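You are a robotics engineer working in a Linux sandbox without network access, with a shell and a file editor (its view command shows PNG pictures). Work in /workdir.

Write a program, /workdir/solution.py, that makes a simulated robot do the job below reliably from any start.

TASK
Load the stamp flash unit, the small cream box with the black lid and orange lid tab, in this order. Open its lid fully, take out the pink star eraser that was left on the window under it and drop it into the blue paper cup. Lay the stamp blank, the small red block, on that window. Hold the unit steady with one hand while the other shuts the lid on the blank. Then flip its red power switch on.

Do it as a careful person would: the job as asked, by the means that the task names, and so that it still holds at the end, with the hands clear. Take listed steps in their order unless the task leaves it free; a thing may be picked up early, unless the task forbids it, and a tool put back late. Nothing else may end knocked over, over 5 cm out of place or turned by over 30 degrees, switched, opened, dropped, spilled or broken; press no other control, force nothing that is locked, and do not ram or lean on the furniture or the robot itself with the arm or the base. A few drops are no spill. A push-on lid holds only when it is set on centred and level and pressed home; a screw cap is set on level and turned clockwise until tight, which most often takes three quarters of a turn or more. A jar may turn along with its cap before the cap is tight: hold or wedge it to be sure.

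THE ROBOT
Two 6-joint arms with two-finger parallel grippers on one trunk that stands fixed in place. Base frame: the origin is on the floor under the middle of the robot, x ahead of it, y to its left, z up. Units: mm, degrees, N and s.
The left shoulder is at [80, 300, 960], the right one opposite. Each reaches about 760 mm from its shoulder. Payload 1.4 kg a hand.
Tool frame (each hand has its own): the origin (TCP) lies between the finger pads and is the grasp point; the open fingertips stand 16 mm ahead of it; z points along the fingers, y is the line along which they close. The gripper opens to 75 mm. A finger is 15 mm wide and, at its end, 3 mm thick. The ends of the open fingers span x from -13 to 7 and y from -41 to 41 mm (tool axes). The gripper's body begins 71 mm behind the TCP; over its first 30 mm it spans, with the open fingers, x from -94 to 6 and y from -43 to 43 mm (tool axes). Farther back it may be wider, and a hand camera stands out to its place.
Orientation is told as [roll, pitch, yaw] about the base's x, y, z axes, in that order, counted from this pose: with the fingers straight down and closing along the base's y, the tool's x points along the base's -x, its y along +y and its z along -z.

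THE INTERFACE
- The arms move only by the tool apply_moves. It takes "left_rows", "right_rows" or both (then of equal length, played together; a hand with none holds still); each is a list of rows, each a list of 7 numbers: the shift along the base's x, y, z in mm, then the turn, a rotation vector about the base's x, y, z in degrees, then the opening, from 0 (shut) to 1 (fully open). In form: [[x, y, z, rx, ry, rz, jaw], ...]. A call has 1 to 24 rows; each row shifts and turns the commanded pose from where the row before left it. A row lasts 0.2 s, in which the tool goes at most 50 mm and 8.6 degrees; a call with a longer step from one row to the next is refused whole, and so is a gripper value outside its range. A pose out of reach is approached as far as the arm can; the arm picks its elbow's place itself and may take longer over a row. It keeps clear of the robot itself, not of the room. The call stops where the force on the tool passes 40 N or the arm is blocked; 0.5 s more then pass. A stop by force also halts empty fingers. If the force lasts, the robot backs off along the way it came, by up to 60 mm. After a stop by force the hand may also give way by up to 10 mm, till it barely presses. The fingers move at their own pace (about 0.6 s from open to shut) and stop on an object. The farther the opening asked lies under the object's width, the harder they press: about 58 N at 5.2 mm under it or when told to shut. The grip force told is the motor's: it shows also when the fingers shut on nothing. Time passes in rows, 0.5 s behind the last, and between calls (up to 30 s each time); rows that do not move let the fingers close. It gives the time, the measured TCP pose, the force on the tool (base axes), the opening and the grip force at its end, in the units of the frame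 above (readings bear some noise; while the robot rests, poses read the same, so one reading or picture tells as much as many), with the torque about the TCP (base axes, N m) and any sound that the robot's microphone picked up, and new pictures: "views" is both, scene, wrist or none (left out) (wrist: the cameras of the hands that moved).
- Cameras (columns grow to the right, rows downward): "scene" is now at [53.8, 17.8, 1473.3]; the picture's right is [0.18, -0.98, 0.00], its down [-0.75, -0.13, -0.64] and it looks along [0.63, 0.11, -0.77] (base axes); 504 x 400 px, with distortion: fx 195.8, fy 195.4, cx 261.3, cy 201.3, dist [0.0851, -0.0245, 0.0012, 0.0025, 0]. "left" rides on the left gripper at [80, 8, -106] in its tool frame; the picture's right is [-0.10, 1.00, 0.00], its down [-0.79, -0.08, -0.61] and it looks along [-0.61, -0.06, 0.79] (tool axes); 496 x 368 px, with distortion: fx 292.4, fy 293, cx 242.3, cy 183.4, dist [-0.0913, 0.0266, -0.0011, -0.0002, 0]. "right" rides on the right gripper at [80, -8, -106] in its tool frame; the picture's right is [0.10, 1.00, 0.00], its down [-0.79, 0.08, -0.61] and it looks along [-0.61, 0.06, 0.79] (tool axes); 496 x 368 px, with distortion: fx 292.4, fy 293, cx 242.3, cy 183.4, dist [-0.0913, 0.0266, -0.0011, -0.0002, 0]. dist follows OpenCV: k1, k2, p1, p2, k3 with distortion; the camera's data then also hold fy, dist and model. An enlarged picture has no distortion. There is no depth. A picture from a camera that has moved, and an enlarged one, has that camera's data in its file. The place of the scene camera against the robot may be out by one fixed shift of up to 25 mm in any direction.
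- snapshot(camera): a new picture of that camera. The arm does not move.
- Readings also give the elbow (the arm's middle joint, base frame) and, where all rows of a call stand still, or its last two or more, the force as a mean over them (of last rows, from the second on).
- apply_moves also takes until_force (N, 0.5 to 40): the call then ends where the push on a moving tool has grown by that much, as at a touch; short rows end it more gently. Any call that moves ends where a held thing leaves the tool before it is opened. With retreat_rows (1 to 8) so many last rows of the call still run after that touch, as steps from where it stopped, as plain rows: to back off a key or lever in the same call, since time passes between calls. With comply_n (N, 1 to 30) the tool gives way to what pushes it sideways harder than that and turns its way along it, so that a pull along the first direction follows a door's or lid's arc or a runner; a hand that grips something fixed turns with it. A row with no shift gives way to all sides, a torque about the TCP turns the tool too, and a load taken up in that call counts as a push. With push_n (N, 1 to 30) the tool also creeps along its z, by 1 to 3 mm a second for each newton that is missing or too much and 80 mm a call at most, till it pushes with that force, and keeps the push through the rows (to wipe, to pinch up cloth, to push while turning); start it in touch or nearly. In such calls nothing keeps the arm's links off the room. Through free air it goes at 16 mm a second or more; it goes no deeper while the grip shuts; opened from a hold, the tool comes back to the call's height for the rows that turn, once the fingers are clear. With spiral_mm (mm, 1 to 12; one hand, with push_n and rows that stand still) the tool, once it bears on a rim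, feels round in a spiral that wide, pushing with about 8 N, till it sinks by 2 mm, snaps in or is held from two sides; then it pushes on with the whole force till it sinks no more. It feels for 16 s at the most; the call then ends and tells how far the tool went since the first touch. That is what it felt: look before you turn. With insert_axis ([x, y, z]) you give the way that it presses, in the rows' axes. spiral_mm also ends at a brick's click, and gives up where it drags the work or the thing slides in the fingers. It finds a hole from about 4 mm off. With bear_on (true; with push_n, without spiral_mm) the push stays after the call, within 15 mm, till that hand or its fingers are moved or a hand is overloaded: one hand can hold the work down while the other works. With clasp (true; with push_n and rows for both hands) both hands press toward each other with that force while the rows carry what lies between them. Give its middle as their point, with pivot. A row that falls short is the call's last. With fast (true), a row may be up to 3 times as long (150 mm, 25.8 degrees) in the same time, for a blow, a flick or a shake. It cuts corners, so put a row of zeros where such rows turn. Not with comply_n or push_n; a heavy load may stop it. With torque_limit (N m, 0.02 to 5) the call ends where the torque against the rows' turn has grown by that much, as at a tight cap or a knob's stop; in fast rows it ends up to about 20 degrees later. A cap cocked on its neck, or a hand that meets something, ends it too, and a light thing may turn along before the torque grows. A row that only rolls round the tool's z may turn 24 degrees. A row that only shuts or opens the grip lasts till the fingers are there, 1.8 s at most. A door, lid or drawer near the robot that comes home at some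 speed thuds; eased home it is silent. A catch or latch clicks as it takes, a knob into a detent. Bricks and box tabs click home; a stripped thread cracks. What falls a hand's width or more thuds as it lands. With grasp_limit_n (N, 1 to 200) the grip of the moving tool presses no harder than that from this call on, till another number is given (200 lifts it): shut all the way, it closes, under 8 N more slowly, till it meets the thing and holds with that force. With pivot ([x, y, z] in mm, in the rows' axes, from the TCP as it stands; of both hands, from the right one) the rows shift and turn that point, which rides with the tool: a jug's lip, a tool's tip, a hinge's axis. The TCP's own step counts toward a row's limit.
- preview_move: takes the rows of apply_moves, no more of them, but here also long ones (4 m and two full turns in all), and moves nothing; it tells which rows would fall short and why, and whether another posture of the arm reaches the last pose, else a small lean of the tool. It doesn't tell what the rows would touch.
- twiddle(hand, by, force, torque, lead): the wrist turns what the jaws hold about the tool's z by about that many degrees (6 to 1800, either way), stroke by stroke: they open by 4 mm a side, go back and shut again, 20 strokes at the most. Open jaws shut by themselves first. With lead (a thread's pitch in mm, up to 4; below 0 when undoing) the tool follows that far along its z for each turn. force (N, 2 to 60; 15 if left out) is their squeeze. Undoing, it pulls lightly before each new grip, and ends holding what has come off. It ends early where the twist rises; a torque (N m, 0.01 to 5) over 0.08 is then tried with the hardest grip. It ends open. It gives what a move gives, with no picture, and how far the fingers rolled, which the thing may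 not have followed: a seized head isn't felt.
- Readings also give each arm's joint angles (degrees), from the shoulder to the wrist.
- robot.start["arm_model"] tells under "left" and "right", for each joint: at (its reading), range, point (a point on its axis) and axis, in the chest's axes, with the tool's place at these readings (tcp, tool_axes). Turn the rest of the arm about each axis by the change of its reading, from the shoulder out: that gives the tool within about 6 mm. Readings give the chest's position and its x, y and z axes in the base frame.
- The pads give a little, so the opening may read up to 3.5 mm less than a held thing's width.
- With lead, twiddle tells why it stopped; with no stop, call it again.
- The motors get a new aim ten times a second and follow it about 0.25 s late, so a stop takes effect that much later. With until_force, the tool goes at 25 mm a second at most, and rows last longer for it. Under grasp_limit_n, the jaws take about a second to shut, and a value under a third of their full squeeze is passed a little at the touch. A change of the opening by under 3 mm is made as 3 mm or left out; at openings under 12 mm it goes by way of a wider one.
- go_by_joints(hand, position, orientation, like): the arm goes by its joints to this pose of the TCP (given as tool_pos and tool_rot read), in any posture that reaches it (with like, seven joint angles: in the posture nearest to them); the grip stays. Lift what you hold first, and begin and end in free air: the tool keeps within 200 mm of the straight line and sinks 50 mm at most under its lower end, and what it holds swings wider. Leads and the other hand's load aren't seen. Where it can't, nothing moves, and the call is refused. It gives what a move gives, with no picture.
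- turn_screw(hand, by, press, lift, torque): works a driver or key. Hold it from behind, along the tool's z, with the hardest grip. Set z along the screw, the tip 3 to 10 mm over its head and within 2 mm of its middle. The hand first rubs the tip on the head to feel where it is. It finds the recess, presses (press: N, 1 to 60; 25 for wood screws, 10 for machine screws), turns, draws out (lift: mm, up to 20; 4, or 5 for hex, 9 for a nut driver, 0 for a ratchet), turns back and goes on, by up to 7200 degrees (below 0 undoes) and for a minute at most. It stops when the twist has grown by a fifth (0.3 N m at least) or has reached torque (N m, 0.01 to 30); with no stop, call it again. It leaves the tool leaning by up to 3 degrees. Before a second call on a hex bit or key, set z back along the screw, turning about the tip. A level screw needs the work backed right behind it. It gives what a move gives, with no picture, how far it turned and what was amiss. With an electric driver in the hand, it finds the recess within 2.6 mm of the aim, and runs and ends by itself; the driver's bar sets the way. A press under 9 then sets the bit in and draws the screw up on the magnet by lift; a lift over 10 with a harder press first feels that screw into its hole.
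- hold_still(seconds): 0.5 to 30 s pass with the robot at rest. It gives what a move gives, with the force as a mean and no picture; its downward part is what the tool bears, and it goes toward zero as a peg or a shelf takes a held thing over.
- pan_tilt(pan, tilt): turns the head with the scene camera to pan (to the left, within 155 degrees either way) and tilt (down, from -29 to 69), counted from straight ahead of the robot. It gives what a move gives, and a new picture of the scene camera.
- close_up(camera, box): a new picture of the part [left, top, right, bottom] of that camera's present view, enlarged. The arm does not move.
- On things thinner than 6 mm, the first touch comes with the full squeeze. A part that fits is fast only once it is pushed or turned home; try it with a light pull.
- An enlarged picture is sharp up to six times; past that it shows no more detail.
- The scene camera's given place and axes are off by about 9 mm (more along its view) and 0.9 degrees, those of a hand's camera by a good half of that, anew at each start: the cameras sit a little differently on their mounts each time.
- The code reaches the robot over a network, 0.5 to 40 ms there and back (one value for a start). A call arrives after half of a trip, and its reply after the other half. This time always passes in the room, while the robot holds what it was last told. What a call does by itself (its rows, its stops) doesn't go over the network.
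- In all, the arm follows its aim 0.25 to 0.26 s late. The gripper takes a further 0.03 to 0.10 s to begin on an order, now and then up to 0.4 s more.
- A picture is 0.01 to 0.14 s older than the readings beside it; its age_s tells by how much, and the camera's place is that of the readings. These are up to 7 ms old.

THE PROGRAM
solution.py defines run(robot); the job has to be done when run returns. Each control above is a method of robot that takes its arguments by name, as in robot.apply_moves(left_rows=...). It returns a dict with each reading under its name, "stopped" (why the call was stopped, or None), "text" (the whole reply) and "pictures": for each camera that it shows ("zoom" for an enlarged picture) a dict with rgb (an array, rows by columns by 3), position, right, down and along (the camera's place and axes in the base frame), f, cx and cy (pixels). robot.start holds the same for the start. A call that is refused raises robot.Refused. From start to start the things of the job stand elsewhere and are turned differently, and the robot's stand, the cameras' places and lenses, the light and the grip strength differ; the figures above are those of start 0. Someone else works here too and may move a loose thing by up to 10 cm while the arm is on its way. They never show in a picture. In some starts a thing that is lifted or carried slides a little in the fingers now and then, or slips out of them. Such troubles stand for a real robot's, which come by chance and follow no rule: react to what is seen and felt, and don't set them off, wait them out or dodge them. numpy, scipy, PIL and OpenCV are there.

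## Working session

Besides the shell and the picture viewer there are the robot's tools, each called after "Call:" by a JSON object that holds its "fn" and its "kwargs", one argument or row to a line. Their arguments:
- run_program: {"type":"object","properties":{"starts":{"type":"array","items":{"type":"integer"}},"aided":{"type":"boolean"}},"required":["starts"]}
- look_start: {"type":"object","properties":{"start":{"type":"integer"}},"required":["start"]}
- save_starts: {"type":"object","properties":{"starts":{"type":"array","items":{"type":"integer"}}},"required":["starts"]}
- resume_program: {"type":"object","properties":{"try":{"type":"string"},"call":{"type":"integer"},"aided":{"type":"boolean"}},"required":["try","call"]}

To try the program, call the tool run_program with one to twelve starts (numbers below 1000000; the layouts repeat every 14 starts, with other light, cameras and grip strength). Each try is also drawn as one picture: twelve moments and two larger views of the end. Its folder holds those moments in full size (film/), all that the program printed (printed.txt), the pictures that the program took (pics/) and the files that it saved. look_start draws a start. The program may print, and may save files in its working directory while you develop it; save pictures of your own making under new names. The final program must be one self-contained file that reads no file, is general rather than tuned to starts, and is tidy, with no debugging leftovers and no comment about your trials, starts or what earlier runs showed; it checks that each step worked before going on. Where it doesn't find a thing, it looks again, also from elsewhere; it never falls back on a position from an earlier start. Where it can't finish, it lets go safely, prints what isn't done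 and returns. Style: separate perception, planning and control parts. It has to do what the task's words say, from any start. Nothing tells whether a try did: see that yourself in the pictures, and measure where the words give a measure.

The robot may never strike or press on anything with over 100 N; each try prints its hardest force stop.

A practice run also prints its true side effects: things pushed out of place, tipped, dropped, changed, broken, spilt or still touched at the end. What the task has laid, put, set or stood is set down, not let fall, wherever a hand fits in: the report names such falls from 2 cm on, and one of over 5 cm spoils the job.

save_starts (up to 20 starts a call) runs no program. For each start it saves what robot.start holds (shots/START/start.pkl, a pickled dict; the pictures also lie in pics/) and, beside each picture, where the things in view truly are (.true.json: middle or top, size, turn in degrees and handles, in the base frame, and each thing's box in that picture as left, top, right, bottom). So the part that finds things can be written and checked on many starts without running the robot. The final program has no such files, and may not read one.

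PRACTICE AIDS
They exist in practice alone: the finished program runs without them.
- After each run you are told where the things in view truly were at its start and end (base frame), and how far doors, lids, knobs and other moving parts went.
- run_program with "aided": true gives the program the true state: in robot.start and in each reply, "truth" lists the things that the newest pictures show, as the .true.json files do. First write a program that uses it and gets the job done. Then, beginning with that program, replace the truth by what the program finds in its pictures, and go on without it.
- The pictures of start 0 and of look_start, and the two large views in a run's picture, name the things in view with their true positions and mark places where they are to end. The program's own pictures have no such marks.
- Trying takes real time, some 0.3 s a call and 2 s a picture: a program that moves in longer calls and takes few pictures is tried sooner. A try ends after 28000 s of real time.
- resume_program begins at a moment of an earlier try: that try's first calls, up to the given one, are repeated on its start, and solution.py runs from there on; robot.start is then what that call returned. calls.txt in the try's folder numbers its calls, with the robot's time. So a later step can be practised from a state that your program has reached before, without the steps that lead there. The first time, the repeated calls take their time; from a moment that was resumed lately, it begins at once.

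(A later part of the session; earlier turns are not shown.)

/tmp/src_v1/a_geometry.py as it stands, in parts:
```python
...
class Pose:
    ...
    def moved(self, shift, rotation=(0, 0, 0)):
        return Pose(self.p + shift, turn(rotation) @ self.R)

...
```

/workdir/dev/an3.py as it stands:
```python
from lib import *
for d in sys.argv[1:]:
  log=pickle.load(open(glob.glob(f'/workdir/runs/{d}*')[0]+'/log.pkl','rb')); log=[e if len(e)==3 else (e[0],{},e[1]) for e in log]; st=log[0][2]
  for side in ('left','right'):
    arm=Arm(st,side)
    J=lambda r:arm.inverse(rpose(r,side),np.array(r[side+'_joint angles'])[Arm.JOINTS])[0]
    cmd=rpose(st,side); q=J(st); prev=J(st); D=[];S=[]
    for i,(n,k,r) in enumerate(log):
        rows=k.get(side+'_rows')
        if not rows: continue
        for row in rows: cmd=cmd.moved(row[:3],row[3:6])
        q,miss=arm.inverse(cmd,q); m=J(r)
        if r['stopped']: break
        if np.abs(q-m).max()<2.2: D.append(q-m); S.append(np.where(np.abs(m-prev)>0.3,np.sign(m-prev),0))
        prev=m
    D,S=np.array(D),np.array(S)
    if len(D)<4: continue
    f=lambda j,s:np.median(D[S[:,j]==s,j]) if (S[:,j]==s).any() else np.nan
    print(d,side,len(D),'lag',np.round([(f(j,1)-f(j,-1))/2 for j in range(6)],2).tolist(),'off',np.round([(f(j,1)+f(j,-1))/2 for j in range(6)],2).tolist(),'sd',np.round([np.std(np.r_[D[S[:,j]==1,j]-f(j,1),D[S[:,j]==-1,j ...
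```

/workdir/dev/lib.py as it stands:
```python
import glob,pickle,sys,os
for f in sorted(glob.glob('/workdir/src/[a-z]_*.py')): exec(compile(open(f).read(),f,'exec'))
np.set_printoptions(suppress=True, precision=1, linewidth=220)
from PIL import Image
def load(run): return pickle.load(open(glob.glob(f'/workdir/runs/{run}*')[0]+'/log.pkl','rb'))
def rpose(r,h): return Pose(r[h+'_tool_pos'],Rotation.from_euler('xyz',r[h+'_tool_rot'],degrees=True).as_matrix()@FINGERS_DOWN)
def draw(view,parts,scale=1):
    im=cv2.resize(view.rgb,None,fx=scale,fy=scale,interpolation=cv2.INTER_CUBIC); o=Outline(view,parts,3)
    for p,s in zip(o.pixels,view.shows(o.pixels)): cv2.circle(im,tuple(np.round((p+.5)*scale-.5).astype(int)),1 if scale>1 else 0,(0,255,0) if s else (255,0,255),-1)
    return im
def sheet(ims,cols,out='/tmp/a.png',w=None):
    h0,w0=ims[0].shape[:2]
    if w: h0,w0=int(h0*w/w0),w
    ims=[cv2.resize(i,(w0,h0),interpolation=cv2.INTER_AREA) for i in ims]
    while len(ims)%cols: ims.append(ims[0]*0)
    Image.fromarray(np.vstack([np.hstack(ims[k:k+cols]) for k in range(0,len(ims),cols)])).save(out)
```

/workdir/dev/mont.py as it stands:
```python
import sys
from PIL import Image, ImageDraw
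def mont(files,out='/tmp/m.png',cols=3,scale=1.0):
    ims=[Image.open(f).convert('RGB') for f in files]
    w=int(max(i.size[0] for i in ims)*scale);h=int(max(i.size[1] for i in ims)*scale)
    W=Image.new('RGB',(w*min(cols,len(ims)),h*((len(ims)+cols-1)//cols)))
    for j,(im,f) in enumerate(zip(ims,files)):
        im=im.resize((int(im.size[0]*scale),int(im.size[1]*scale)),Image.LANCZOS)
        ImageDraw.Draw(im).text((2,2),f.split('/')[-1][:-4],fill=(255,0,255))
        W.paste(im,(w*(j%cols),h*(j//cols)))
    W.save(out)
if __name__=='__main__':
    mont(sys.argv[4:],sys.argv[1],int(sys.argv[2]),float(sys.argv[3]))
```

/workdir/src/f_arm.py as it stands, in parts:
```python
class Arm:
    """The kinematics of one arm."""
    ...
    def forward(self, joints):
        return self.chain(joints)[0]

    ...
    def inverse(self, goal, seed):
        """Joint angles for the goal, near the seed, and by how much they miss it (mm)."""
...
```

Call:
{"fn": "run_program", "kwargs": {
  "starts": [0,1,3,6],
  "aided": true
}}

```text
start 0: the program ran to its end; ended at 292 s after 191 calls; force stops 0; side effects: none; picture: runs/010_start0/film.png
truly, at the start (base frame, mm): flash unit lid middle [683.0, 113.0, 991.0], turned to -0.0 degrees (shut 0.0, open 100.0); treat cup middle [503.0, -138.0, 915.0], turned -123.0 degrees; stamp blank middle [491.0, 156.0, 891.0], turned -154.0 degrees; stamp flash unit middle [670.0, 100.0, 931.0], turned -45.0 degrees; stamp flash unit power switch middle [547.0, 76.0, 916.0], turned to -0.0 degrees (shut 0.0, open 48.0); bunting flag middle [525.0, -270.0, 880.0], its own corners [[460.0, -215.0, 880.0], [460.0, -325.0, 880.0], [590.0, -325.0, 880.0], [590.0, -215.0, 880.0]], 100% lying open; sign pouch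 middle [524.0, 544.0, 882.0], turned -93.0 degrees; heat bench ribbon spool drawer middle [631.0, -198.0, 759.0], slid to 0.0 (shut 0.0, open 315.0); mini notebook drawer middle [631.0, 468.0, 759.0], slid to 0.0 (shut 0.0, open 315.0); presser foot middle [710.0, -176.0, 995.0], slid to 30.0 (shut 0.0, open 30.0); tacker handwheel middle [700.0, -473.0, 1085.0], turned to 0.0 degrees (shut 0.0, open 360.0); thread reel middle [700.0, -340.0, 1154.0], turned -90.0 degrees; stamp flash unit flash button middle [674.0, 5.0, 964.0], slid to -0.0 (shut 0.0, open 3.0); laminator middle [760.0, 540.0, 960.0], turned -90.0 degrees
truly, at the end (base frame, mm): flash unit lid middle [683.0, 113.0, 992.0], turned to 0.3 degrees (shut 0.0, open 100.0); treat cup middle [503.0, -137.0, 915.0], turned -123.0 degrees; stamp flash unit middle [670.0, 100.0, 931.0], turned -45.0 degrees; stamp flash unit power switch middle [548.0, 77.0, 928.0], turned to 48.0 degrees (shut 0.0, open 48.0); bunting flag middle [525.0, -270.0, 880.0], its own corners [[460.0, -215.0, 880.0], [460.0, -325.0, 880.0], [590.0, -325.0, 880.0], [590.0, -215.0, 880.0]], 100% lying open; bar tack machine power switch middle [637.0, -420.0, 984.0], turned to -0.0 degrees (shut 0.0, open 48.0); sign pouch middle [524.0, 544.0, 882.0], turned -93.0 degrees; sign pouch middle [520.0, 550.0, 881.0], turned -91.0 degrees; bar tack machine sew button middle [632.0, -340.0, 934.0], slid to -0.0 (shut 0.0, open 3.0); tacker handwheel middle [700.0, -473.0, 1085.0], turned to 0.0 degrees (shut 0.0, open 360.0); thread reel middle [700.0, -340.0, 1154.0], turned -90.0 degrees; raffle drum crank middle [160.0, -764.0, 1027.0], turned to 0.0 degrees (shut 0.0, open 360.0); tacker needle bar middle [700.0, -205.0, 1026.0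], slid to -0.0 (shut 0.0, open 40.0); mini notebook drawer middle [631.0, 468.0, 759.0], slid to 0.0 (shut 0.0, open 315.0); presser foot middle [710.0, -176.0, 995.0], slid to 30.0 (shut 0.0, open 30.0)
truly, parts that move: flash unit lid turns from 0 (shut) to 100 (open) degrees: -0 at the start, -0 to 100 on the way, 0.3 at the end; stamp flash unit power switch turns from 0 (shut) to 48 (open) degrees: -0 at the start, -0 to 48 on the way, 48 at the end; heat bench ribbon spool drawer slides from 0 (shut) to 315 (open) mm: 0 at the start, 0 to 0 on the way, 0 at the end; mini notebook drawer slides from 0 (shut) to 315 (open) mm: 0 at the start, 0 to 0 on the way, 0 at the end; presser foot slides from 0 (shut) to 30 (open) mm: 30 at the start, 30 to 30 on the way, 30 at the end; tacker handwheel turns from 0 (shut) to 360 (open) degrees: 0 at the start, 0 to 0 on the way, 0 at the end; stamp flash unit flash button slides from 0 (shut) to 3 (open) mm: -0 at the start, -0 to -0 on the way, -0 at the end; laminator power switch turns from 0 (shut) to 48 (open) degrees: -0 at the start, -0 to -0 on the way, -0 at the end
Done: the eraser is in the cup, the blank lies under the shut lid, and the unit is on.

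start 1: the program ran to its end; ended at 299 s after 186 calls; force stops 0; side effects: none; picture: runs/010_start1/film.png
truly, at the start (base frame, mm): flash unit lid middle [683.0, -87.0, 991.0], turned to -0.0 degrees (shut 0.0, open 100.0); treat cup middle [570.0, -331.0, 915.0], turned 92.0 degrees; stamp blank middle [581.0, 103.0, 891.0], turned 90.0 degrees; stamp flash unit middle [670.0, -100.0, 931.0], turned -45.0 degrees; stamp flash unit power switch middle [547.0, -124.0, 916.0], turned to -0.0 degrees (shut 0.0, open 48.0); sign pouch middle [520.0, 350.0, 881.0], turned -91.0 degrees; sign pouch middle [524.0, 344.0, 882.0], turned -93.0 degrees; bunting flag middle [525.0, -470.0, 880.0], its own corners [[460.0, -415.0, 880.0], [460.0, -525.0, 880.0], [590.0, -525.0, 880.0], [590.0, -415.0, 880.0]], 100% lying open; mini notebook drawer middle [631.0, 268.0, 759.0], slid to 0.0 (shut 0.0, open 315.0); heat bench ribbon spool drawer middle [631.0, -398.0, 759.0], slid to 0.0 (shut 0.0, open 315.0); stamp flash unit flash button middle [674.0, -195.0, 964.0], slid to -0.0 (shut 0.0, open 3.0); presser foot middle [710.0, -376.0, 995.0], slid to 30.0 (shut 0.0, open 30.0); laminator middle [760.0, 340.0, 960.0], turned -90.0 degrees; bar tack machine power switch middle [637.0, -620.0, 984.0], turned to -0.0 degrees (shut 0.0, open 48.0)
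truly, at the end (base frame, mm): flash unit lid middle [683.0, -87.0, 992.0], turned to 0.3 degrees (shut 0.0, open 100.0); treat cup middle [570.0, -331.0, 915.0], turned 92.0 degrees; stamp blank middle [671.0, -95.0, 971.0], turned 53.0 degrees; stamp flash unit middle [670.0, -100.0, 931.0], turned -45.0 degrees; stamp flash unit power switch middle [548.0, -124.0, 928.0], turned to 48.0 degrees (shut 0.0, open 48.0); sign pouch middle [520.0, 350.0, 881.0], turned -91.0 degrees; bunting flag middle [525.0, -470.0, 880.0], its own corners [[460.0, -415.0, 880.0], [460.0, -525.0, 880.0], [590.0, -525.0, 880.0], [590.0, -415.0, 880.0]], 100% lying open; sign pouch middle [524.0, 344.0, 882.0], turned -93.0 degrees; laminator power switch middle [630.0, 375.0, 934.0], turned to -0.0 degrees (shut 0.0, open 48.0); tacker needle bar middle [700.0, -405.0, 1026.0], slid to -0.0 (shut 0.0, open 40.0); bar tack machine sew button middle [632.0, -540.0, 934.0], slid to -0.0 (shut 0.0, open 3.0); presser foot middle [710.0, -376.0, 995.0], slid to 30.0 (shut 0.0, open 30.0); bar tack machine power switch middle [637.0, -620.0, 984.0], turned to -0.0 degrees (shut 0.0, open 48.0); thread reel middle [700.0, -540.0, 1154.0], turned -90.0 degrees; stamp flash unit flash button middle [674.0, -195.0, 964.0], slid to -0.0 (shut 0.0, open 3.0); heat bench ribbon spool drawer middle [631.0, -398.0, 759.0], slid to 0.0 (shut 0.0, open 315.0)
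truly, parts that move: flash unit lid turns from 0 (shut) to 100 (open) degrees: -0 at the start, -0 to 100 on the way, 0.3 at the end; stamp flash unit power switch turns from 0 (shut) to 48 (open) degrees: -0 at the start, -0 to 48 on the way, 48 at the end; mini notebook drawer slides from 0 (shut) to 315 (open) mm: 0 at the start, 0 to 0 on the way, 0 at the end; heat bench ribbon spool drawer slides from 0 (shut) to 315 (open) mm: 0 at the start, 0 to 0 on the way, 0 at the end; stamp flash unit flash button slides from 0 (shut) to 3 (open) mm: -0 at the start, -0 to -0 on the way, -0 at the end; presser foot slides from 0 (shut) to 30 (open) mm: 30 at the start, 30 to 30 on the way, 30 at the end; bar tack machine power switch turns from 0 (shut) to 48 (open) degrees: -0 at the start, -0 to -0 on the way, -0 at the end; laminator power switch turns from 0 (shut) to 48 (open) degrees: -0 at the start, -0 to -0 on the way, -0 at the end
Done: the eraser is in the cup, the blank lies under the shut lid, and the unit is on.

start 3: the program ran to its end; ended at 296 s after 184 calls; force stops 0; side effects: none; picture: runs/010_start3/film.png
truly, at the start (base frame, mm): flash unit lid middle [733.0, 63.0, 991.0], turned to -0.0 degrees (shut 0.0, open 100.0); treat cup middle [603.0, -145.0, 915.0], turned 93.0 degrees; stamp blank middle [631.0, 254.0, 891.0], turned 91.0 degrees; stamp flash unit middle [720.0, 50.0, 931.0], turned -45.0 degrees; stamp flash unit power switch middle [597.0, 26.0, 916.0], turned to -0.0 degrees (shut 0.0, open 48.0); bunting flag middle [575.0, -320.0, 880.0], its own corners [[510.0, -265.0, 880.0], [510.0, -375.0, 880.0], [640.0, -375.0, 880.0], [640.0, -265.0, 880.0]], 100% lying open; sign pouch middle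 [574.0, 494.0, 882.0], turned -93.0 degrees; sign pouch middle [570.0, 500.0, 881.0], turned -91.0 degrees; heat bench ribbon spool drawer middle [681.0, -248.0, 759.0], slid to 0.0 (shut 0.0, open 315.0); mini notebook drawer middle [681.0, 418.0, 759.0], slid to 0.0 (shut 0.0, open 315.0); bar tack machine power switch middle [687.0, -470.0, 984.0], turned to -0.0 degrees (shut 0.0, open 48.0); presser foot middle [760.0, -226.0, 995.0], slid to 30.0 (shut 0.0, open 30.0); stamp flash unit flash button middle [724.0, -45.0, 964.0], slid to -0.0 (shut 0.0, open 3.0)
truly, at the end (base frame, mm): flash unit lid middle [733.0, 63.0, 992.0], turned to 0.2 degrees (shut 0.0, open 100.0); treat cup middle [602.0, -145.0, 915.0], turned 93.0 degrees; stamp flash unit middle [720.0, 50.0, 931.0], turned -45.0 degrees; stamp flash unit power switch middle [598.0, 27.0, 928.0], turned to 48.0 degrees (shut 0.0, open 48.0); bunting flag middle [575.0, -320.0, 880.0], its own corners [[510.0, -265.0, 880.0], [510.0, -375.0, 880.0], [640.0, -375.0, 880.0], [640.0, -265.0, 880.0]], 100% lying open; sign pouch middle [570.0, 500.0, 881.0], turned -91.0 degrees; sign pouch middle [574.0, 494.0, 882.0], turned -93.0 degrees; bar tack machine power switch middle [687.0, -470.0, 984.0], turned to -0.0 degrees (shut 0.0, open 48.0); bar tack machine sew button middle [682.0, -390.0, 934.0], slid to -0.0 (shut 0.0, open 3.0); laminator power switch middle [680.0, 525.0, 934.0], turned to -0.0 degrees (shut 0.0, open 48.0); thread reel middle [750.0, -390.0, 1154.0], turned -90.0 degrees; tacker handwheel middle [750.0, -523.0, 1085.0], turned to 0.0 degrees (shut 0.0, open 360.0); tacker needle bar middle [750.0, -255.0, 1026.0], slid to -0.0 (shut 0.0, open 40.0); presser foot middle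 [760.0, -226.0, 995.0], slid to 30.0 (shut 0.0, open 30.0)
truly, parts that move: flash unit lid turns from 0 (shut) to 100 (open) degrees: -0 at the start, -0 to 100 on the way, 0.2 at the end; stamp flash unit power switch turns from 0 (shut) to 48 (open) degrees: -0 at the start, -0 to 48 on the way, 48 at the end; heat bench ribbon spool drawer slides from 0 (shut) to 315 (open) mm: 0 at the start, 0 to 0 on the way, 0 at the end; mini notebook drawer slides from 0 (shut) to 315 (open) mm: 0 at the start, 0 to 0 on the way, 0 at the end; bar tack machine power switch turns from 0 (shut) to 48 (open) degrees: -0 at the start, -0 to -0 on the way, -0 at the end; presser foot slides from 0 (shut) to 30 (open) mm: 30 at the start, 30 to 30 on the way, 30 at the end; stamp flash unit flash button slides from 0 (shut) to 3 (open) mm: -0 at the start, -0 to -0 on the way, -0 at the end; laminator power switch turns from 0 (shut) to 48 (open) degrees: -0 at the start, -0 to -0 on the way, -0 at the end
Done: the eraser is in the cup, the blank lies under the shut lid, and the unit is on.

start 6: the program ran to its end; ended at 372 s after 235 calls; force stops 1, the hardest at 40 N; side effects: none; picture: runs/010_start6/film.png
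truly, at the start (base frame, mm): flash unit lid middle [683.0, -87.0, 991.0], turned to -0.0 degrees (shut 0.0, open 100.0); treat cup middle [510.0, -348.0, 915.0], turned 73.0 degrees; stamp blank middle [534.0, 76.0, 891.0], turned -30.0 degrees; stamp flash unit middle [670.0, -100.0, 931.0], turned -45.0 degrees; stamp flash unit power switch middle [547.0, -124.0, 916.0], turned to -0.0 degrees (shut 0.0, open 48.0); sign pouch middle [520.0, 350.0, 881.0], turned -91.0 degrees; sign pouch middle [524.0, 344.0, 882.0], turned -93.0 degrees; mini notebook drawer middle [631.0, 268.0, 759.0], slid to 0.0 (shut 0.0, open 315.0); bunting flag middle [525.0, -470.0, 880.0], its own corners [[460.0, -415.0, 880.0], [460.0, -525.0, 880.0], [590.0, -525.0, 880.0], [590.0, -415.0, 880.0]], 100% lying open; heat bench ribbon spool drawer middle [631.0, -398.0, 759.0], slid to 0.0 (shut 0.0, open 315.0); laminator middle [760.0, 340.0, 960.0], turned -90.0 degrees; stamp flash unit flash button middle [674.0, -195.0, 964.0], slid to -0.0 (shut 0.0, open 3.0); presser foot middle [710.0, -376.0, 995.0], slid to 30.0 (shut 0.0, open 30.0)
truly, at the end (base frame, mm): flash unit lid middle [684.0, -88.0, 992.0], turned to 0.2 degrees (shut 0.0, open 100.0); treat cup middle [510.0, -348.0, 915.0], turned 73.0 degrees; stamp blank middle [677.0, -97.0, 971.0], turned -72.0 degrees; stamp flash unit middle [671.0, -102.0, 931.0], turned -44.0 degrees; stamp flash unit power switch middle [549.0, -127.0, 928.0], turned to 48.0 degrees (shut 0.0, open 48.0); sign pouch middle [520.0, 350.0, 881.0], turned -91.0 degrees; sign pouch middle [524.0, 344.0, 882.0], turned -93.0 degrees; bunting flag middle [525.0, -470.0, 880.0], its own corners [[460.0, -415.0, 880.0], [460.0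, -525.0, 880.0], [590.0, -525.0, 880.0], [590.0, -415.0, 880.0]], 100% lying open; laminator power switch middle [630.0, 375.0, 934.0], turned to -0.0 degrees (shut 0.0, open 48.0); bar tack machine sew button middle [632.0, -540.0, 934.0], slid to -0.0 (shut 0.0, open 3.0); tacker needle bar middle [700.0, -405.0, 1026.0], slid to -0.0 (shut 0.0, open 40.0); presser foot middle [710.0, -376.0, 995.0], slid to 30.0 (shut 0.0, open 30.0); bar tack machine power switch middle [637.0, -620.0, 984.0], turned to -0.0 degrees (shut 0.0, open 48.0); thread reel middle [700.0, -540.0, 1154.0], turned -90.0 degrees; stamp flash unit flash button middle [676.0, -197.0, 964.0], slid to -0.0 (shut 0.0, open 3.0); heat bench ribbon spool drawer middle [631.0, -398.0, 759.0], slid to 0.0 (shut 0.0, open 315.0)
truly, parts that move: flash unit lid turns from 0 (shut) to 100 (open) degrees: -0 at the start, -0 to 100 on the way, 0.2 at the end; stamp flash unit power switch turns from 0 (shut) to 48 (open) degrees: -0 at the start, -0 to 48 on the way, 48 at the end; mini notebook drawer slides from 0 (shut) to 315 (open) mm: 0 at the start, 0 to 0 on the way, 0 at the end; heat bench ribbon spool drawer slides from 0 (shut) to 315 (open) mm: 0 at the start, 0 to 0 on the way, 0 at the end; stamp flash unit flash button slides from 0 (shut) to 3 (open) mm: -0 at the start, -0 to -0 on the way, -0 at the end; presser foot slides from 0 (shut) to 30 (open) mm: 30 at the start, 30 to 30 on the way, 30 at the end; laminator power switch turns from 0 (shut) to 48 (open) degrees: -0 at the start, -0 to -0 on the way, -0 at the end; bar tack machine power switch turns from 0 (shut) to 48 (open) degrees: -0 at the start, -0 to -0 on the way, -0 at the end
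open_lid: the left hand was stopped: stopped in row 7 (left hand): the force on the tool passed its limit at 40 N (the readings are from after the stop); the commanded pose is now the measured one
bin_eraser: the right hand did not get to its place
Done: the eraser is in the cup, the blank lies under the shut lid, and the unit is on.
```

```bash
cd /workdir; cat > dev/n.sh <<'E'
#!/bin/bash
# n.sh run from to : compact notes
awk -v a=$2 -v b=$3 '{n=substr($1,2)+0; if(n>=a&&n<=b)print}' /workdir/runs/$1/notes.txt | sed 's/  */ /g; s/\[ /[/g; s/np.float64//g' | grep -v "${4:-ZZZ}" | cut -c1-${W:-190}
E
chmod +x dev/n.sh; dev/n.sh 010_start6 0 110 "push left\|gap "; ls runs/010_start6 | head -20 | tr '\n' ' '
```

```text
[0] == survey 0 t 0.00
[2] travel left err [-1.2 0.8 0.6]
[4] mount left [-1.4 0.9 0.1 -0.2 0.1 0. ] 0.98
[6] travel right err [-0.3 1.2 1.6]
[8] mount right [-10. -2.8 1.1 0.2 -0.2 -0. ] 0.97
[11] unit (array([691.5, -95. , 879.4]), (-45.1)) [0. 0. 5.9 0.6 -0.8 0. ] share 0.91 bod165/168 but30/30 dis50/50 lev13/14 lid112/142 pla35/39 tab42/52 win46/47
[13] thing cup True [532.2 -342.9 879.4] u [63.1 -287.9 0. ] -5 0
[15] thing blank True [555.6 80.6 879.4] u [-220.3 27.7 0. ] -30 0
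[15] == open_lid 0 t 12.10
[16] fit_unit True [691.3 -94.9 879.4] -45.10 lid -0.02 -24.00 share 0.90 bod97/100 but18/18 dis28/28 lev9/10 lid65/85 pla21/23 tab26/32 win27/28
[17] travel left err [2.2 -1.9 3.2]
[18] fix left OK [-149.3 -18. 174.1] d [8.5 19.2 -4.1] [1.4 0.4 1. ] x [-0.3 0. 0. 0. ] share 0.87 bod63/65 but11/11 lev6/7 lid97/122 tab30/38 win44/47
[18] == fork_lid 0 t 19.10
[19] travel left err [-3. 1.5 -5.3]
[20] fix left OK [-122.4 -24.5 105.5] d [0.8 1.5 -1.8] [-0.1 0.6 -0. ] x [0.1 0. 0. 0. ] share 0.71 bod51/70 lid61/64 tab0/17 win26/44
[25] settle left [-92. -25. 112.8] err [0.6 1.2 3.4] [-0.4 -0.4 -0.1] n 5
[26] ! {'stopped': 'stopped in row 7 (left hand): the force on the tool passed its limit at 40 N (the readings are from after the stop); the commanded pose is now the measured one', 'stopped
[27] PRINT open_lid: the left hand was stopped: stopped in row 7 (left hand): the force on the tool passed its limit at 40 N (the readings are from after the stop); the commanded pose is now
[27] == open_lid 1 t 36.10
[31] travel left err [-0.5 -1.2 -2.5]
[33] fit_unit True [692.3 -96.5 879.4] -44.43 lid -0.03 -24.00 share 0.89 bod97/100 but18/18 dis28/28 lev9/10 lid62/85 pla22/23 tab26/32 win27/29
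[34] travel left err [1.1 -1.1 2.2]
[35] fix left OK [-159.1 -36.3 177.9] d [0.6 -1.1 0.7] [0.2 -0.6 -0.1] x [0.2 0. 0. 0. ] share 0.80 bod68/73 but6/6 lev11/12 lid65/94 pla1/15 tab33/38 win42/44
[35] == fork_lid 1 t 51.90
[36] travel left err [-1.2 0.2 -3.3]
[37] fix left OK [-121.5 -23.9 108.5] d [-0.5 1.8 -1.6] [-0. 0.6 -0. ] x [-0.4 0. 0. 0. ] share 0.69 bod47/67 lid60/65 tab0/17 win24/42
[39] settle left [-92. -25. 112.8] err [0.3 0.6 -0.1] [0.1 -0. -0.2] n 2
[40] settle left [-63. -25. 112.8] err [-0.3 1.6 0.9] [0. -0.1 -0.3] n 1
[41] == swing_lid 1 t 63.60
[58] == unfork_lid 1 t 92.90
[63] settle left [-63. 103.9 217.8] err [-0.3 -0.1 1.5] [-0. -0.5 -0.2] n 3
[65] travel left err [3.3 1. 2.7]
[67] fit_unit True [692.1 -96.4 879.4] -44.34 lid 99.60 -24.00 share 0.96 bod118/123 but18/18 dis28/28 lev9/10 lid82/87 pla22/23 tab27/32 win72/72
[67] == bin_eraser 0 t 108.20
[67] == open_lid 0 t 108.20
[68] fit_unit True [692.1 -96.4 879.4] -44.34 lid 99.61 -24.00 share 0.95 bod118/123 but18/18 dis28/28 lev9/10 lid81/87 pla22/23 tab25/32 win72/72
[70] thing cup True [532.2 -342.9 879.4] u [57.9 -288. 0. ] 9 0
[72] thing eraser True [694.6 -94.7 959.4] u [0.6 3. 80. ] 36 0
[72] grasp right tilt 60.00 w 34.00 rel 60
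[72] == take 0 t 108.20
[72] grasp right tilt 60.00 w 34.00 rel 60
[73] travel right err [1.9 0.2 -0.8]
[74] fix right OK [-60.8 -130.9 167.3] d [15. 13.6 -6.8] [-1.3 2.2 1.4] x [-0.1 0. 0. 0. ] share 0.96 bod123/129 but20/20 dis36/36 lev4/5 lid41/48 pla24/25 tab0/0 win89/89
[74] grasp right tilt 55.00 w 34.00 rel 55
[75] travel right err [0.3 -0.4 4.3]
[77] settle right [-9. -15.5 156.5] err [-0.3 -0.7 2.6] [-0.1 0. 0.2] n 2
[78] fix right OK [-8.1 -17. 156.7] d [1.2 -0.8 -2.4] [-0. -0. 0.2] x [-0.1 -0.3 0.3 0.5] share 0.95 bod44/54 era45/47 lid84/84 tab0/0 win50/50
[80] settle right [-5.1 -7.4 124.5] err [-0.6 0.1 -1.5] [0.1 0. 0.1] n 2
[81] fix right OK [-5.2 -5.8 123.5] d [0.5 1.5 0.4] [-0.2 0.1 0. ] x [0.2 1. 0.8 -0.9] share 0.92 bod41/55 but14/14 era46/51 lid58/58 tab0/0 win79/80
[86] PRINT bin_eraser: the right hand did not get to its place
[86] == bin_eraser 1 t 130.80
[86] == open_lid 1 t 130.80
[87] travel right err [-1.3 0.6 -4.7]
[89] fit_unit True [692.1 -96.4 879.4] -44.34 lid 99.62 -24.00 share 0.95 bod118/123 but18/18 dis28/28 lev9/10 lid80/87 pla22/23 tab25/32 win72/72
[91] thing eraser True [694.6 -94.7 959.4] u [0.6 3. 80. ] -36 0
[93] thing cup True [532.2 -342.9 879.4] u [57.9 -288. 0. ] 6 0
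[95] thing eraser True [694.7 -94.7 959.4] u [0.6 3. 80. ] -35 0
[95] grasp right tilt 55.00 w 34.00 rel 55
[95] == take 1 t 136.30
[95] grasp right tilt 55.00 w 34.00 rel 55
[96] travel right err [-0.3 -2.9 0.8]
[97] fix right OK [-76.7 -148.1 177.4] d [-1.5 0.1 1.5] [0. -0. -0.1] x [0.4 0. 0. 0. ] share 0.94 bod126/135 but23/23 dis36/36 lev7/7 lid53/64 pla25/26 tab0/0 win89/89
[97] grasp right tilt 55.00 w 34.00 rel 55
[98] travel right err [3.6 0.8 3.5]
[103] settle right [-8.9 -15.5 156.5] err [0.1 -0. -2.8] [-0.1 0.3 0. ] n 5
[104] fix right OK [-9.1 -15.4 151. ] d [-0.3 0.2 -2.7] [0. 0.1 0.2] x [-0.4 -0.3 0.5 -0. ] share 0.95 bod52/59 era47/50 lid71/73 tab0/0 win54/54
[107] settle right [-5.3 -7.2 124.5] err [-0.6 0.2 -0.8] [0. 0.1 -0.1] n 3
[108] fix right OK [-4. -7.2 124.8] d [1.9 -0.2 1.1] [-0.1 -0.1 -0.1] x [0.1 0.8 0.4 -0.5] share 0.94 bod45/54 but16/16 era47/52 lid58/58 tab0/0 win79/80
[110] settle right [-1.4 0.8 102.5] err [0. 1.1 0.4] [0.1 -0.1 -0.1] n 2
calls.txt d013_cup.png d015_blank.png d016_unit.png d018_fix.png d020_fix.png d033_unit.png d035_fix.png d037_fix.png d067_unit.png d068_unit.png d070_cup.png d072_eraser.png d074_fix.png d078_fix.png d081_fix.png d089_unit.png d091_eraser.png d093_cup.png d095_eraser.png 
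```

```bash
cd /workdir/dev; cat > an4.py <<'E'
from lib import *
run,side,a,b=sys.argv[1],sys.argv[2],int(sys.argv[3]),int(sys.argv[4])
log=load(run); st=log[0][2]; arm=Arm(st,side)
J=lambda r:arm.inverse(rpose(r,side),np.array(r[side+'_joint angles'])[Arm.JOINTS])[0]
cmd=rpose(st,side); q=J(st); prev=J(st); np.set_printoptions(precision=2)
for i,(n,k,r) in enumerate(log):
    rows=k.get(side+'_rows')
    if not rows: continue
    for row in rows: cmd=cmd.moved(row[:3],row[3:6])
    q,miss=arm.inverse(cmd,q); m=J(r)
    if a<=i<=b: print(i,len(rows),'dq',m-prev,'c-m',q-m,'xyz',np.round(cmd.p-arm.forward(m).p,1),'F',r[side+'_ft_force'],'STOP' if r['stopped'] else '')
    if r['stopped']: cmd=arm.forward(m); q=m
    prev=m
E
python3 an4.py 010_start6 left 17 40 | sed 's/  */ /g'; python3 an4.py 010_start6 right 79 104 | sed 's/  */ /g'; python3 an3.py 010_start0 010_start1 010_start3 010_start6 009_start3 2>&1 | grep -v Warn; python3 - <<'E'
import sys; sys.path.insert(0,'/workdir/dev')
from lib import *
log=load('010_start6'); print(log[26][2]['text']); print(np.array(log[26][1]['left_rows']))
E
```

```text
17 19 dq [ 50.86 57.64 -59.31 -3.84 0.49 1.19] c-m [ 0.15 0.31 0.53 -0.63 0.18 -0.11] xyz [ 0.8 -1.6 -5. ] F [-4.4, 3.4, -2.4] 
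19 22 dq [ 2.19 -7.17 60.88 -81.87 -11.79 -92.92] c-m [ 0.1 0.76 -0.1 -0.23 -0.22 -0.28] xyz [-0.2 -2. -5.9] F [-0.4, 0.4, 1.6] 
21 7 dq [ 0.65 4.5 -9.93 4.79 0.52 0.23] c-m [ 0.15 0.98 -0.5 -0.12 0.12 0.08] xyz [ 1.1 -2.4 -6.1] F [-3.4, 3.5, 0.6] 
22 4 dq [ 0.13 0.47 0.21 -1.28 -0.18 -0.01] c-m [ 0.08 0.68 0.31 0.12 -0.02 -0.21] xyz [ -0.9 -0.5 -10.2] F [0.2, 0.7, 2.2] 
23 4 dq [-0.15 -0.13 1. 0.74 0.59 -0.11] c-m [-0.03 -0.02 0.11 0.36 -0.32 -0.39] xyz [-0.8 -0.2 -1.9] F [4.4, -3.2, -1.8] 
24 6 dq [ 0.18 0.03 -0.57 -0.04 -0.72 -0.12] c-m [ 0.05 -0.72 -0.47 -0.1 -0.33 -0.21] xyz [-0. -1.8 12. ] F [-0.3, 1.2, -1.9] 
25 5 dq [-0.29 -0.23 -0.28 -0.4 -0.13 0.17] c-m [ 0.06 -0.67 -0.71 -0.17 0.22 0.01] xyz [ 1.4 -0.9 13.7] F [-0.6, -0.4, -2.8] 
26 8 dq [ 0.9 1.3 -7.29 8.54 2.53 0.63] c-m [-0.03 4.67 -3.18 -3.76 -1.68 -0.27] xyz [ 10.3 -13.1 -10.1] F [1.5, -2.6, 1.2] STOP
28 4 dq [-0.07 -0. 0.01 -0.2 -0.17 -0. ] c-m [ 0.07 0. -0.01 0.2 0.17 0. ] xyz [-0.3 -0.1 -0.8] F [0.6, 0.0, 2.0] 
29 1 dq [-0. 0. 0.23 -1.05 -0.1 0.01] c-m [ 0.07 -0. -0.24 1.25 0.27 -0.01] xyz [-0.4 0.3 -3.2] F [0.8, -0.7, 1.7] 
30 10 dq [ -1.09 -10.56 15.66 -4.95 -1.32 -0.5 ] c-m [-0.12 -1.53 0.35 0.78 0.2 0.03] xyz [-1.8 3.5 9.3] F [4.3, -4.7, -1.0] 
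31 24 dq [-53.09 -50.52 3.46 78.04 9.98 91.19] c-m [-1.33 0.38 -0.93 1.62 -1.64 -0.32] xyz [-3.4 1.4 0.4] F [1.7, 0.5, 1.5] 
32 1 dq [ 0.11 -0. 0.05 -0.05 0.28 0.07] c-m [-1.43 0.38 -0.98 1.67 -1.92 -0.4 ] xyz [-3.4 1.2 0.6] F [1.4, 0.2, 2.1] 
34 19 dq [ 52.28 66.08 -73.61 8.41 0.35 1.84] c-m [-0.32 0.7 -0.9 1.2 -1.05 0.1 ] xyz [-1.2 0.9 -3.8] F [-4.3, 2.6, -2.9] 
36 22 dq [ 0.8 -10.81 69.98 -91.73 -11.12 -92.56] c-m [ 0.18 -0.25 -0.02 1.75 0.41 -0.14] xyz [-1.7 0.3 -4.5] F [-0.2, -0.1, 2.1] 
38 7 dq [ 0.86 4.67 -9.08 3.85 1.14 -0.29] c-m [ 0.12 0.15 -0.84 2.11 0.59 -0.31] xyz [ 0.9 -0.2 -3.4] F [-4.1, 3.3, 0.9] 
39 4 dq [-0.19 0.37 -0.03 -0.22 -0.54 -0.33] c-m [ 0.07 0.05 -0.23 1.62 0.65 -0.19] xyz [ 0.1 1.3 -5.4] F [-1.5, 0.9, 1.5] 
40 7 dq [ 0.39 5.41 -9.67 4.15 0.28 0.07] c-m [ 0.4 0.3 -0.87 2.04 1.11 0.3 ] xyz [-0.2 -1.5 -5. ] F [-3.9, 3.6, 0.6] 
79 7 dq [ 0.13 1.15 3.93 -5.8 -0.29 0.09] c-m [ 0.11 0.09 1.87 -1.56 -0.16 0.41] xyz [ -0.2 2. -10. ] F [-1.3, -1.0, 1.5] 
80 4 dq [ 0.03 0.12 1.68 -1.19 0.11 0.04] c-m [ 0.09 0.29 1.15 -1. 0.17 0.32] xyz [ 0.3 0.9 -8.6] F [-2.3, -1.2, 0.7] 
82 6 dq [ 0.2 2.36 1.15 -3.2 0.91 0.61] c-m [ 0.09 -0.18 1.91 -1.76 0.31 0.47] xyz [-0.1 0.4 -6.9] F [1.6, 0.0, 2.3] 
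83 5 dq [-0.04 -0.06 0.15 -0.29 0.06 0.02] c-m [ 0.1 -1.15 2.17 -1.81 0.28 0.5 ] xyz [-1.1 0.4 1.9] F [2.4, 0.2, 0.8] 
84 4 dq [ 0.08 -0.39 1.03 -0.94 0.21 0.29] c-m [ 0.03 -1.72 1.38 -0.93 0.05 0.23] xyz [-1.9 -0.2 11.3] F [8.4, 2.0, 0.9] 
85 4 dq [-0.08 -0.6 -0.38 1.2 -0.03 -0.19] c-m [-0.14 -1.18 0.6 -0.9 -0.38 -0.07] xyz [ 0.4 -0.4 11.1] F [-1.8, -1.2, -2.0] 
86 4 dq [-0.08 0.02 -1.35 -0.39 -0.68 -0.26] c-m [-0.05 -0.05 1.09 -1.2 -0.13 -0.11] xyz [ 0.9 0. -3.8] F [-4.5, -1.6, -0.4] 
87 20 dq [-40.29 -71.13 59.23 23.97 -2.97 -2.97] c-m [-0.57 -0.71 0.75 0.07 -0.4 -0.38] xyz [-3.7 -0.7 -1.7] F [1.4, -0.5, 1.4] 
88 1 dq [-0.07 0. 0.02 -0.02 -0.13 -0.12] c-m [-0.5 -0.72 0.73 0.09 -0.28 -0.27] xyz [-3.7 -0.6 -1.6] F [1.9, -0.5, 1.0] 
96 14 dq [ 40.16 48.73 -49.18 10.12 3.5 3.38] c-m [ 0.33 0.08 0.68 -0.64 0.23 0.36] xyz [ 0.1 2.6 -3.6] F [-0.1, -0.5, 0.3] 
98 8 dq [ -0.11 19.96 -16.15 -24.75 -0.65 -0.56] c-m [-0.02 -0.53 2.24 -1.5 -0.23 -0.27] xyz [-0.5 0. -6.2] F [-2.1, -0.6, -0.6] 
99 5 dq [ 0.02 -0.95 3.7 0.16 -0.05 -0.23] c-m [-0.01 -1.14 0.44 -0.61 -0.2 -0.17] xyz [-0.7 0.1 10.6] F [7.9, 3.8, 2.4] 
100 5 dq [ 0.08 0.22 -4.26 0.83 0.01 0.07] c-m [-0.09 -0.56 2.03 -1.55 -0.19 0.07] xyz [ 0.2 -0.3 -4.2] F [-0.4, 0.2, 0.9] 
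101 6 dq [-0.07 0.43 3.04 -1.97 -0. 0.03] c-m [-0.09 -0.16 1. -0.68 -0.17 0.06] xyz [-0.1 -0.5 -3.6] F [-2.4, -0.5, -0.2] 
102 5 dq [ 0.03 0.06 -2.81 2.45 -0.05 -0.05] c-m [-0.12 -1.14 2.29 -1.68 -0.1 0.11] xyz [-0.7 -1.2 0.4] F [-5.5, -2.0, -2.6] 
103 4 dq [-0.04 -0.15 1.71 -1.36 0.06 -0.01] c-m [-0.11 -1.81 2.46 -1.92 0.14 0.17] xyz [-1.2 -2. 6.9] F [5.4, 2.1, 2.4] 
010_start0 left 93 lag [0.21, 0.65, 0.43, 0.25, 0.23, 0.19] off [-0.01, 0.03, -0.16, -0.06, -0.05, -0.02] sd [0.29, 0.36, 0.33, 0.54, 0.51, 0.17]
010_start0 right 29 lag [0.23, 0.55, 0.37, 0.23, 0.16, 0.2] off [-0.0, 0.22, -0.2, 0.05, -0.12, -0.05] sd [0.1, 0.46, 0.24, 0.34, 0.31, 0.18]
010_start1 left 77 lag [0.31, 0.77, 0.43, 0.33, 0.23, 0.3] off [-0.06, -0.03, -0.34, -0.25, -0.04, -0.04] sd [0.27, 0.42, 0.39, 0.66, 0.67, 0.17]
010_start1 right 38 lag [0.11, 0.63, 0.47, 0.28, 0.05, 0.17] off [-0.05, 0.2, -0.36, 0.12, -0.01, -0.0] sd [0.13, 0.33, 0.39, 0.31, 0.21, 0.17]
010_start3 left 92 lag [0.29, 0.72, 0.47, 0.36, 0.21, 0.29] off [-0.03, -0.02, 0.02, -0.34, 0.02, -0.13] sd [0.32, 0.46, 0.35, 0.62, 0.47, 0.2]
010_start3 right 25 lag [0.17, 0.62, 0.54, 0.23, 0.13, 0.23] off [0.07, 0.27, -0.28, 0.18, 0.14, 0.09] sd [0.08, 0.37, 0.34, 0.42, 0.19, 0.23]
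010_start6 left 10 lag [0.06, 0.54, 0.3, 0.29, 0.17, -0.01] off [0.09, 0.14, -0.19, 0.07, -0.05, -0.11] sd [0.02, 0.49, 0.49, 0.3, 0.18, 0.14]
010_start6 right 76 lag [0.17, 0.61, 0.3, 0.44, 0.25, 0.18] off [-0.17, -0.41, 0.7, -0.69, -0.21, 0.11] sd [0.17, 0.46, 0.63, 0.67, 0.31, 0.24]
009_start3 left 37 lag [0.36, 0.77, 0.79, 0.27, 0.01, 0.23] off [-0.3, 0.04, -0.35, -0.91, -0.33, 0.15] sd [0.15, 0.38, 0.49, 1.01, 0.39, 0.26]
009_start3 right 21 lag [0.17, 0.68, 0.37, 0.22, 0.04, 0.25] off [-0.03, -0.04, 0.02, -0.0, 0.01, 0.01] sd [0.06, 0.43, 0.46, 0.5, 0.19, 0.26]
time: 34.8
left_tool_pos: [598.0, -65.1, 1011.1]
left_tool_rot: [77.4, -0.4, -135.0]
left_ft_force: [1.5, -2.6, 1.2]
left_wrist_torque: [0.01, 0.08, 0.09]
left_finger_gap: 30.9
left_grasp_force: 0.0
left_joint angles: [35.6, 37.6, 0.0, 90.7, -25.6, 80.7, -91.6]
left_elbow: [206.9, 194.0, 1168.9]
right_tool_pos: [359.3, -398.9, 1080.8]
right_tool_rot: [-0.2, -45.0, -17.5]
right_ft_force: [-0.3, 0.9, -0.2]
right_wrist_torque: [-0.02, -0.04, 0.0]
right_finger_gap: 75.1
right_grasp_force: 0.0
right_joint angles: [-18.4, -18.9, 0.0, 106.1, 47.8, 89.6, -0.6]
right_elbow: [-2.0, -278.9, 1210.0]
left joints allow a turn about the tool's z of: [20.0, -210.0]
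chest position: [-0.0, -0.1, 959.8]
chest axes: [[1.0, -0.0001, 0.0], [0.0001, 1.0, 0.0], [0.0, 0.0, 1.0]]
head pan, tilt: [0.1, 45.1]
stops so far: 1, the hardest at 40 N
stopped in row 7 (left hand): the force on the tool passed its limit at 40 N (the readings are from after the stop); the commanded pose is now the measured one
[[-0.2 -0.6 -4.4  0.3  0.5 -0.   0.4]
 [-0.5 -1.1 -8.8  0.5  1.  -0.1  0.4]
 [ 4.6 -5.1 -2.   0.1  0.2 -0.   0.4]
 [ 6.1 -6.4  0.  -0.   0.  -0.   0.4]
 [ 6.2 -6.3  0.1 -0.   0.  -0.   0.4]
 [ 3.1 -3.2 -0.  -0.   0.  -0.   0.4]
 [ 0.   0.   0.   0.   0.   0.   0.4]
 [ 0.   0.   0.   0.   0.   0.   0.4]]
```

```bash
cd /workdir; python3 dev/mont.py /tmp/a.png 3 0.9 runs/010_start6/d018_fix.png runs/010_start6/d020_fix.png runs/010_start6/d037_fix.png; ls runs/010_start6/film | head -30 | tr '\n' ' '
```

```text
00_0s.png 01_13s.png 02_35s.png 03_69s.png 04_100s.png 05_116s.png 06_137s.png 07_172s.png 08_217s.png 09_296s.png 10_329s.png 11_372s.png 
```

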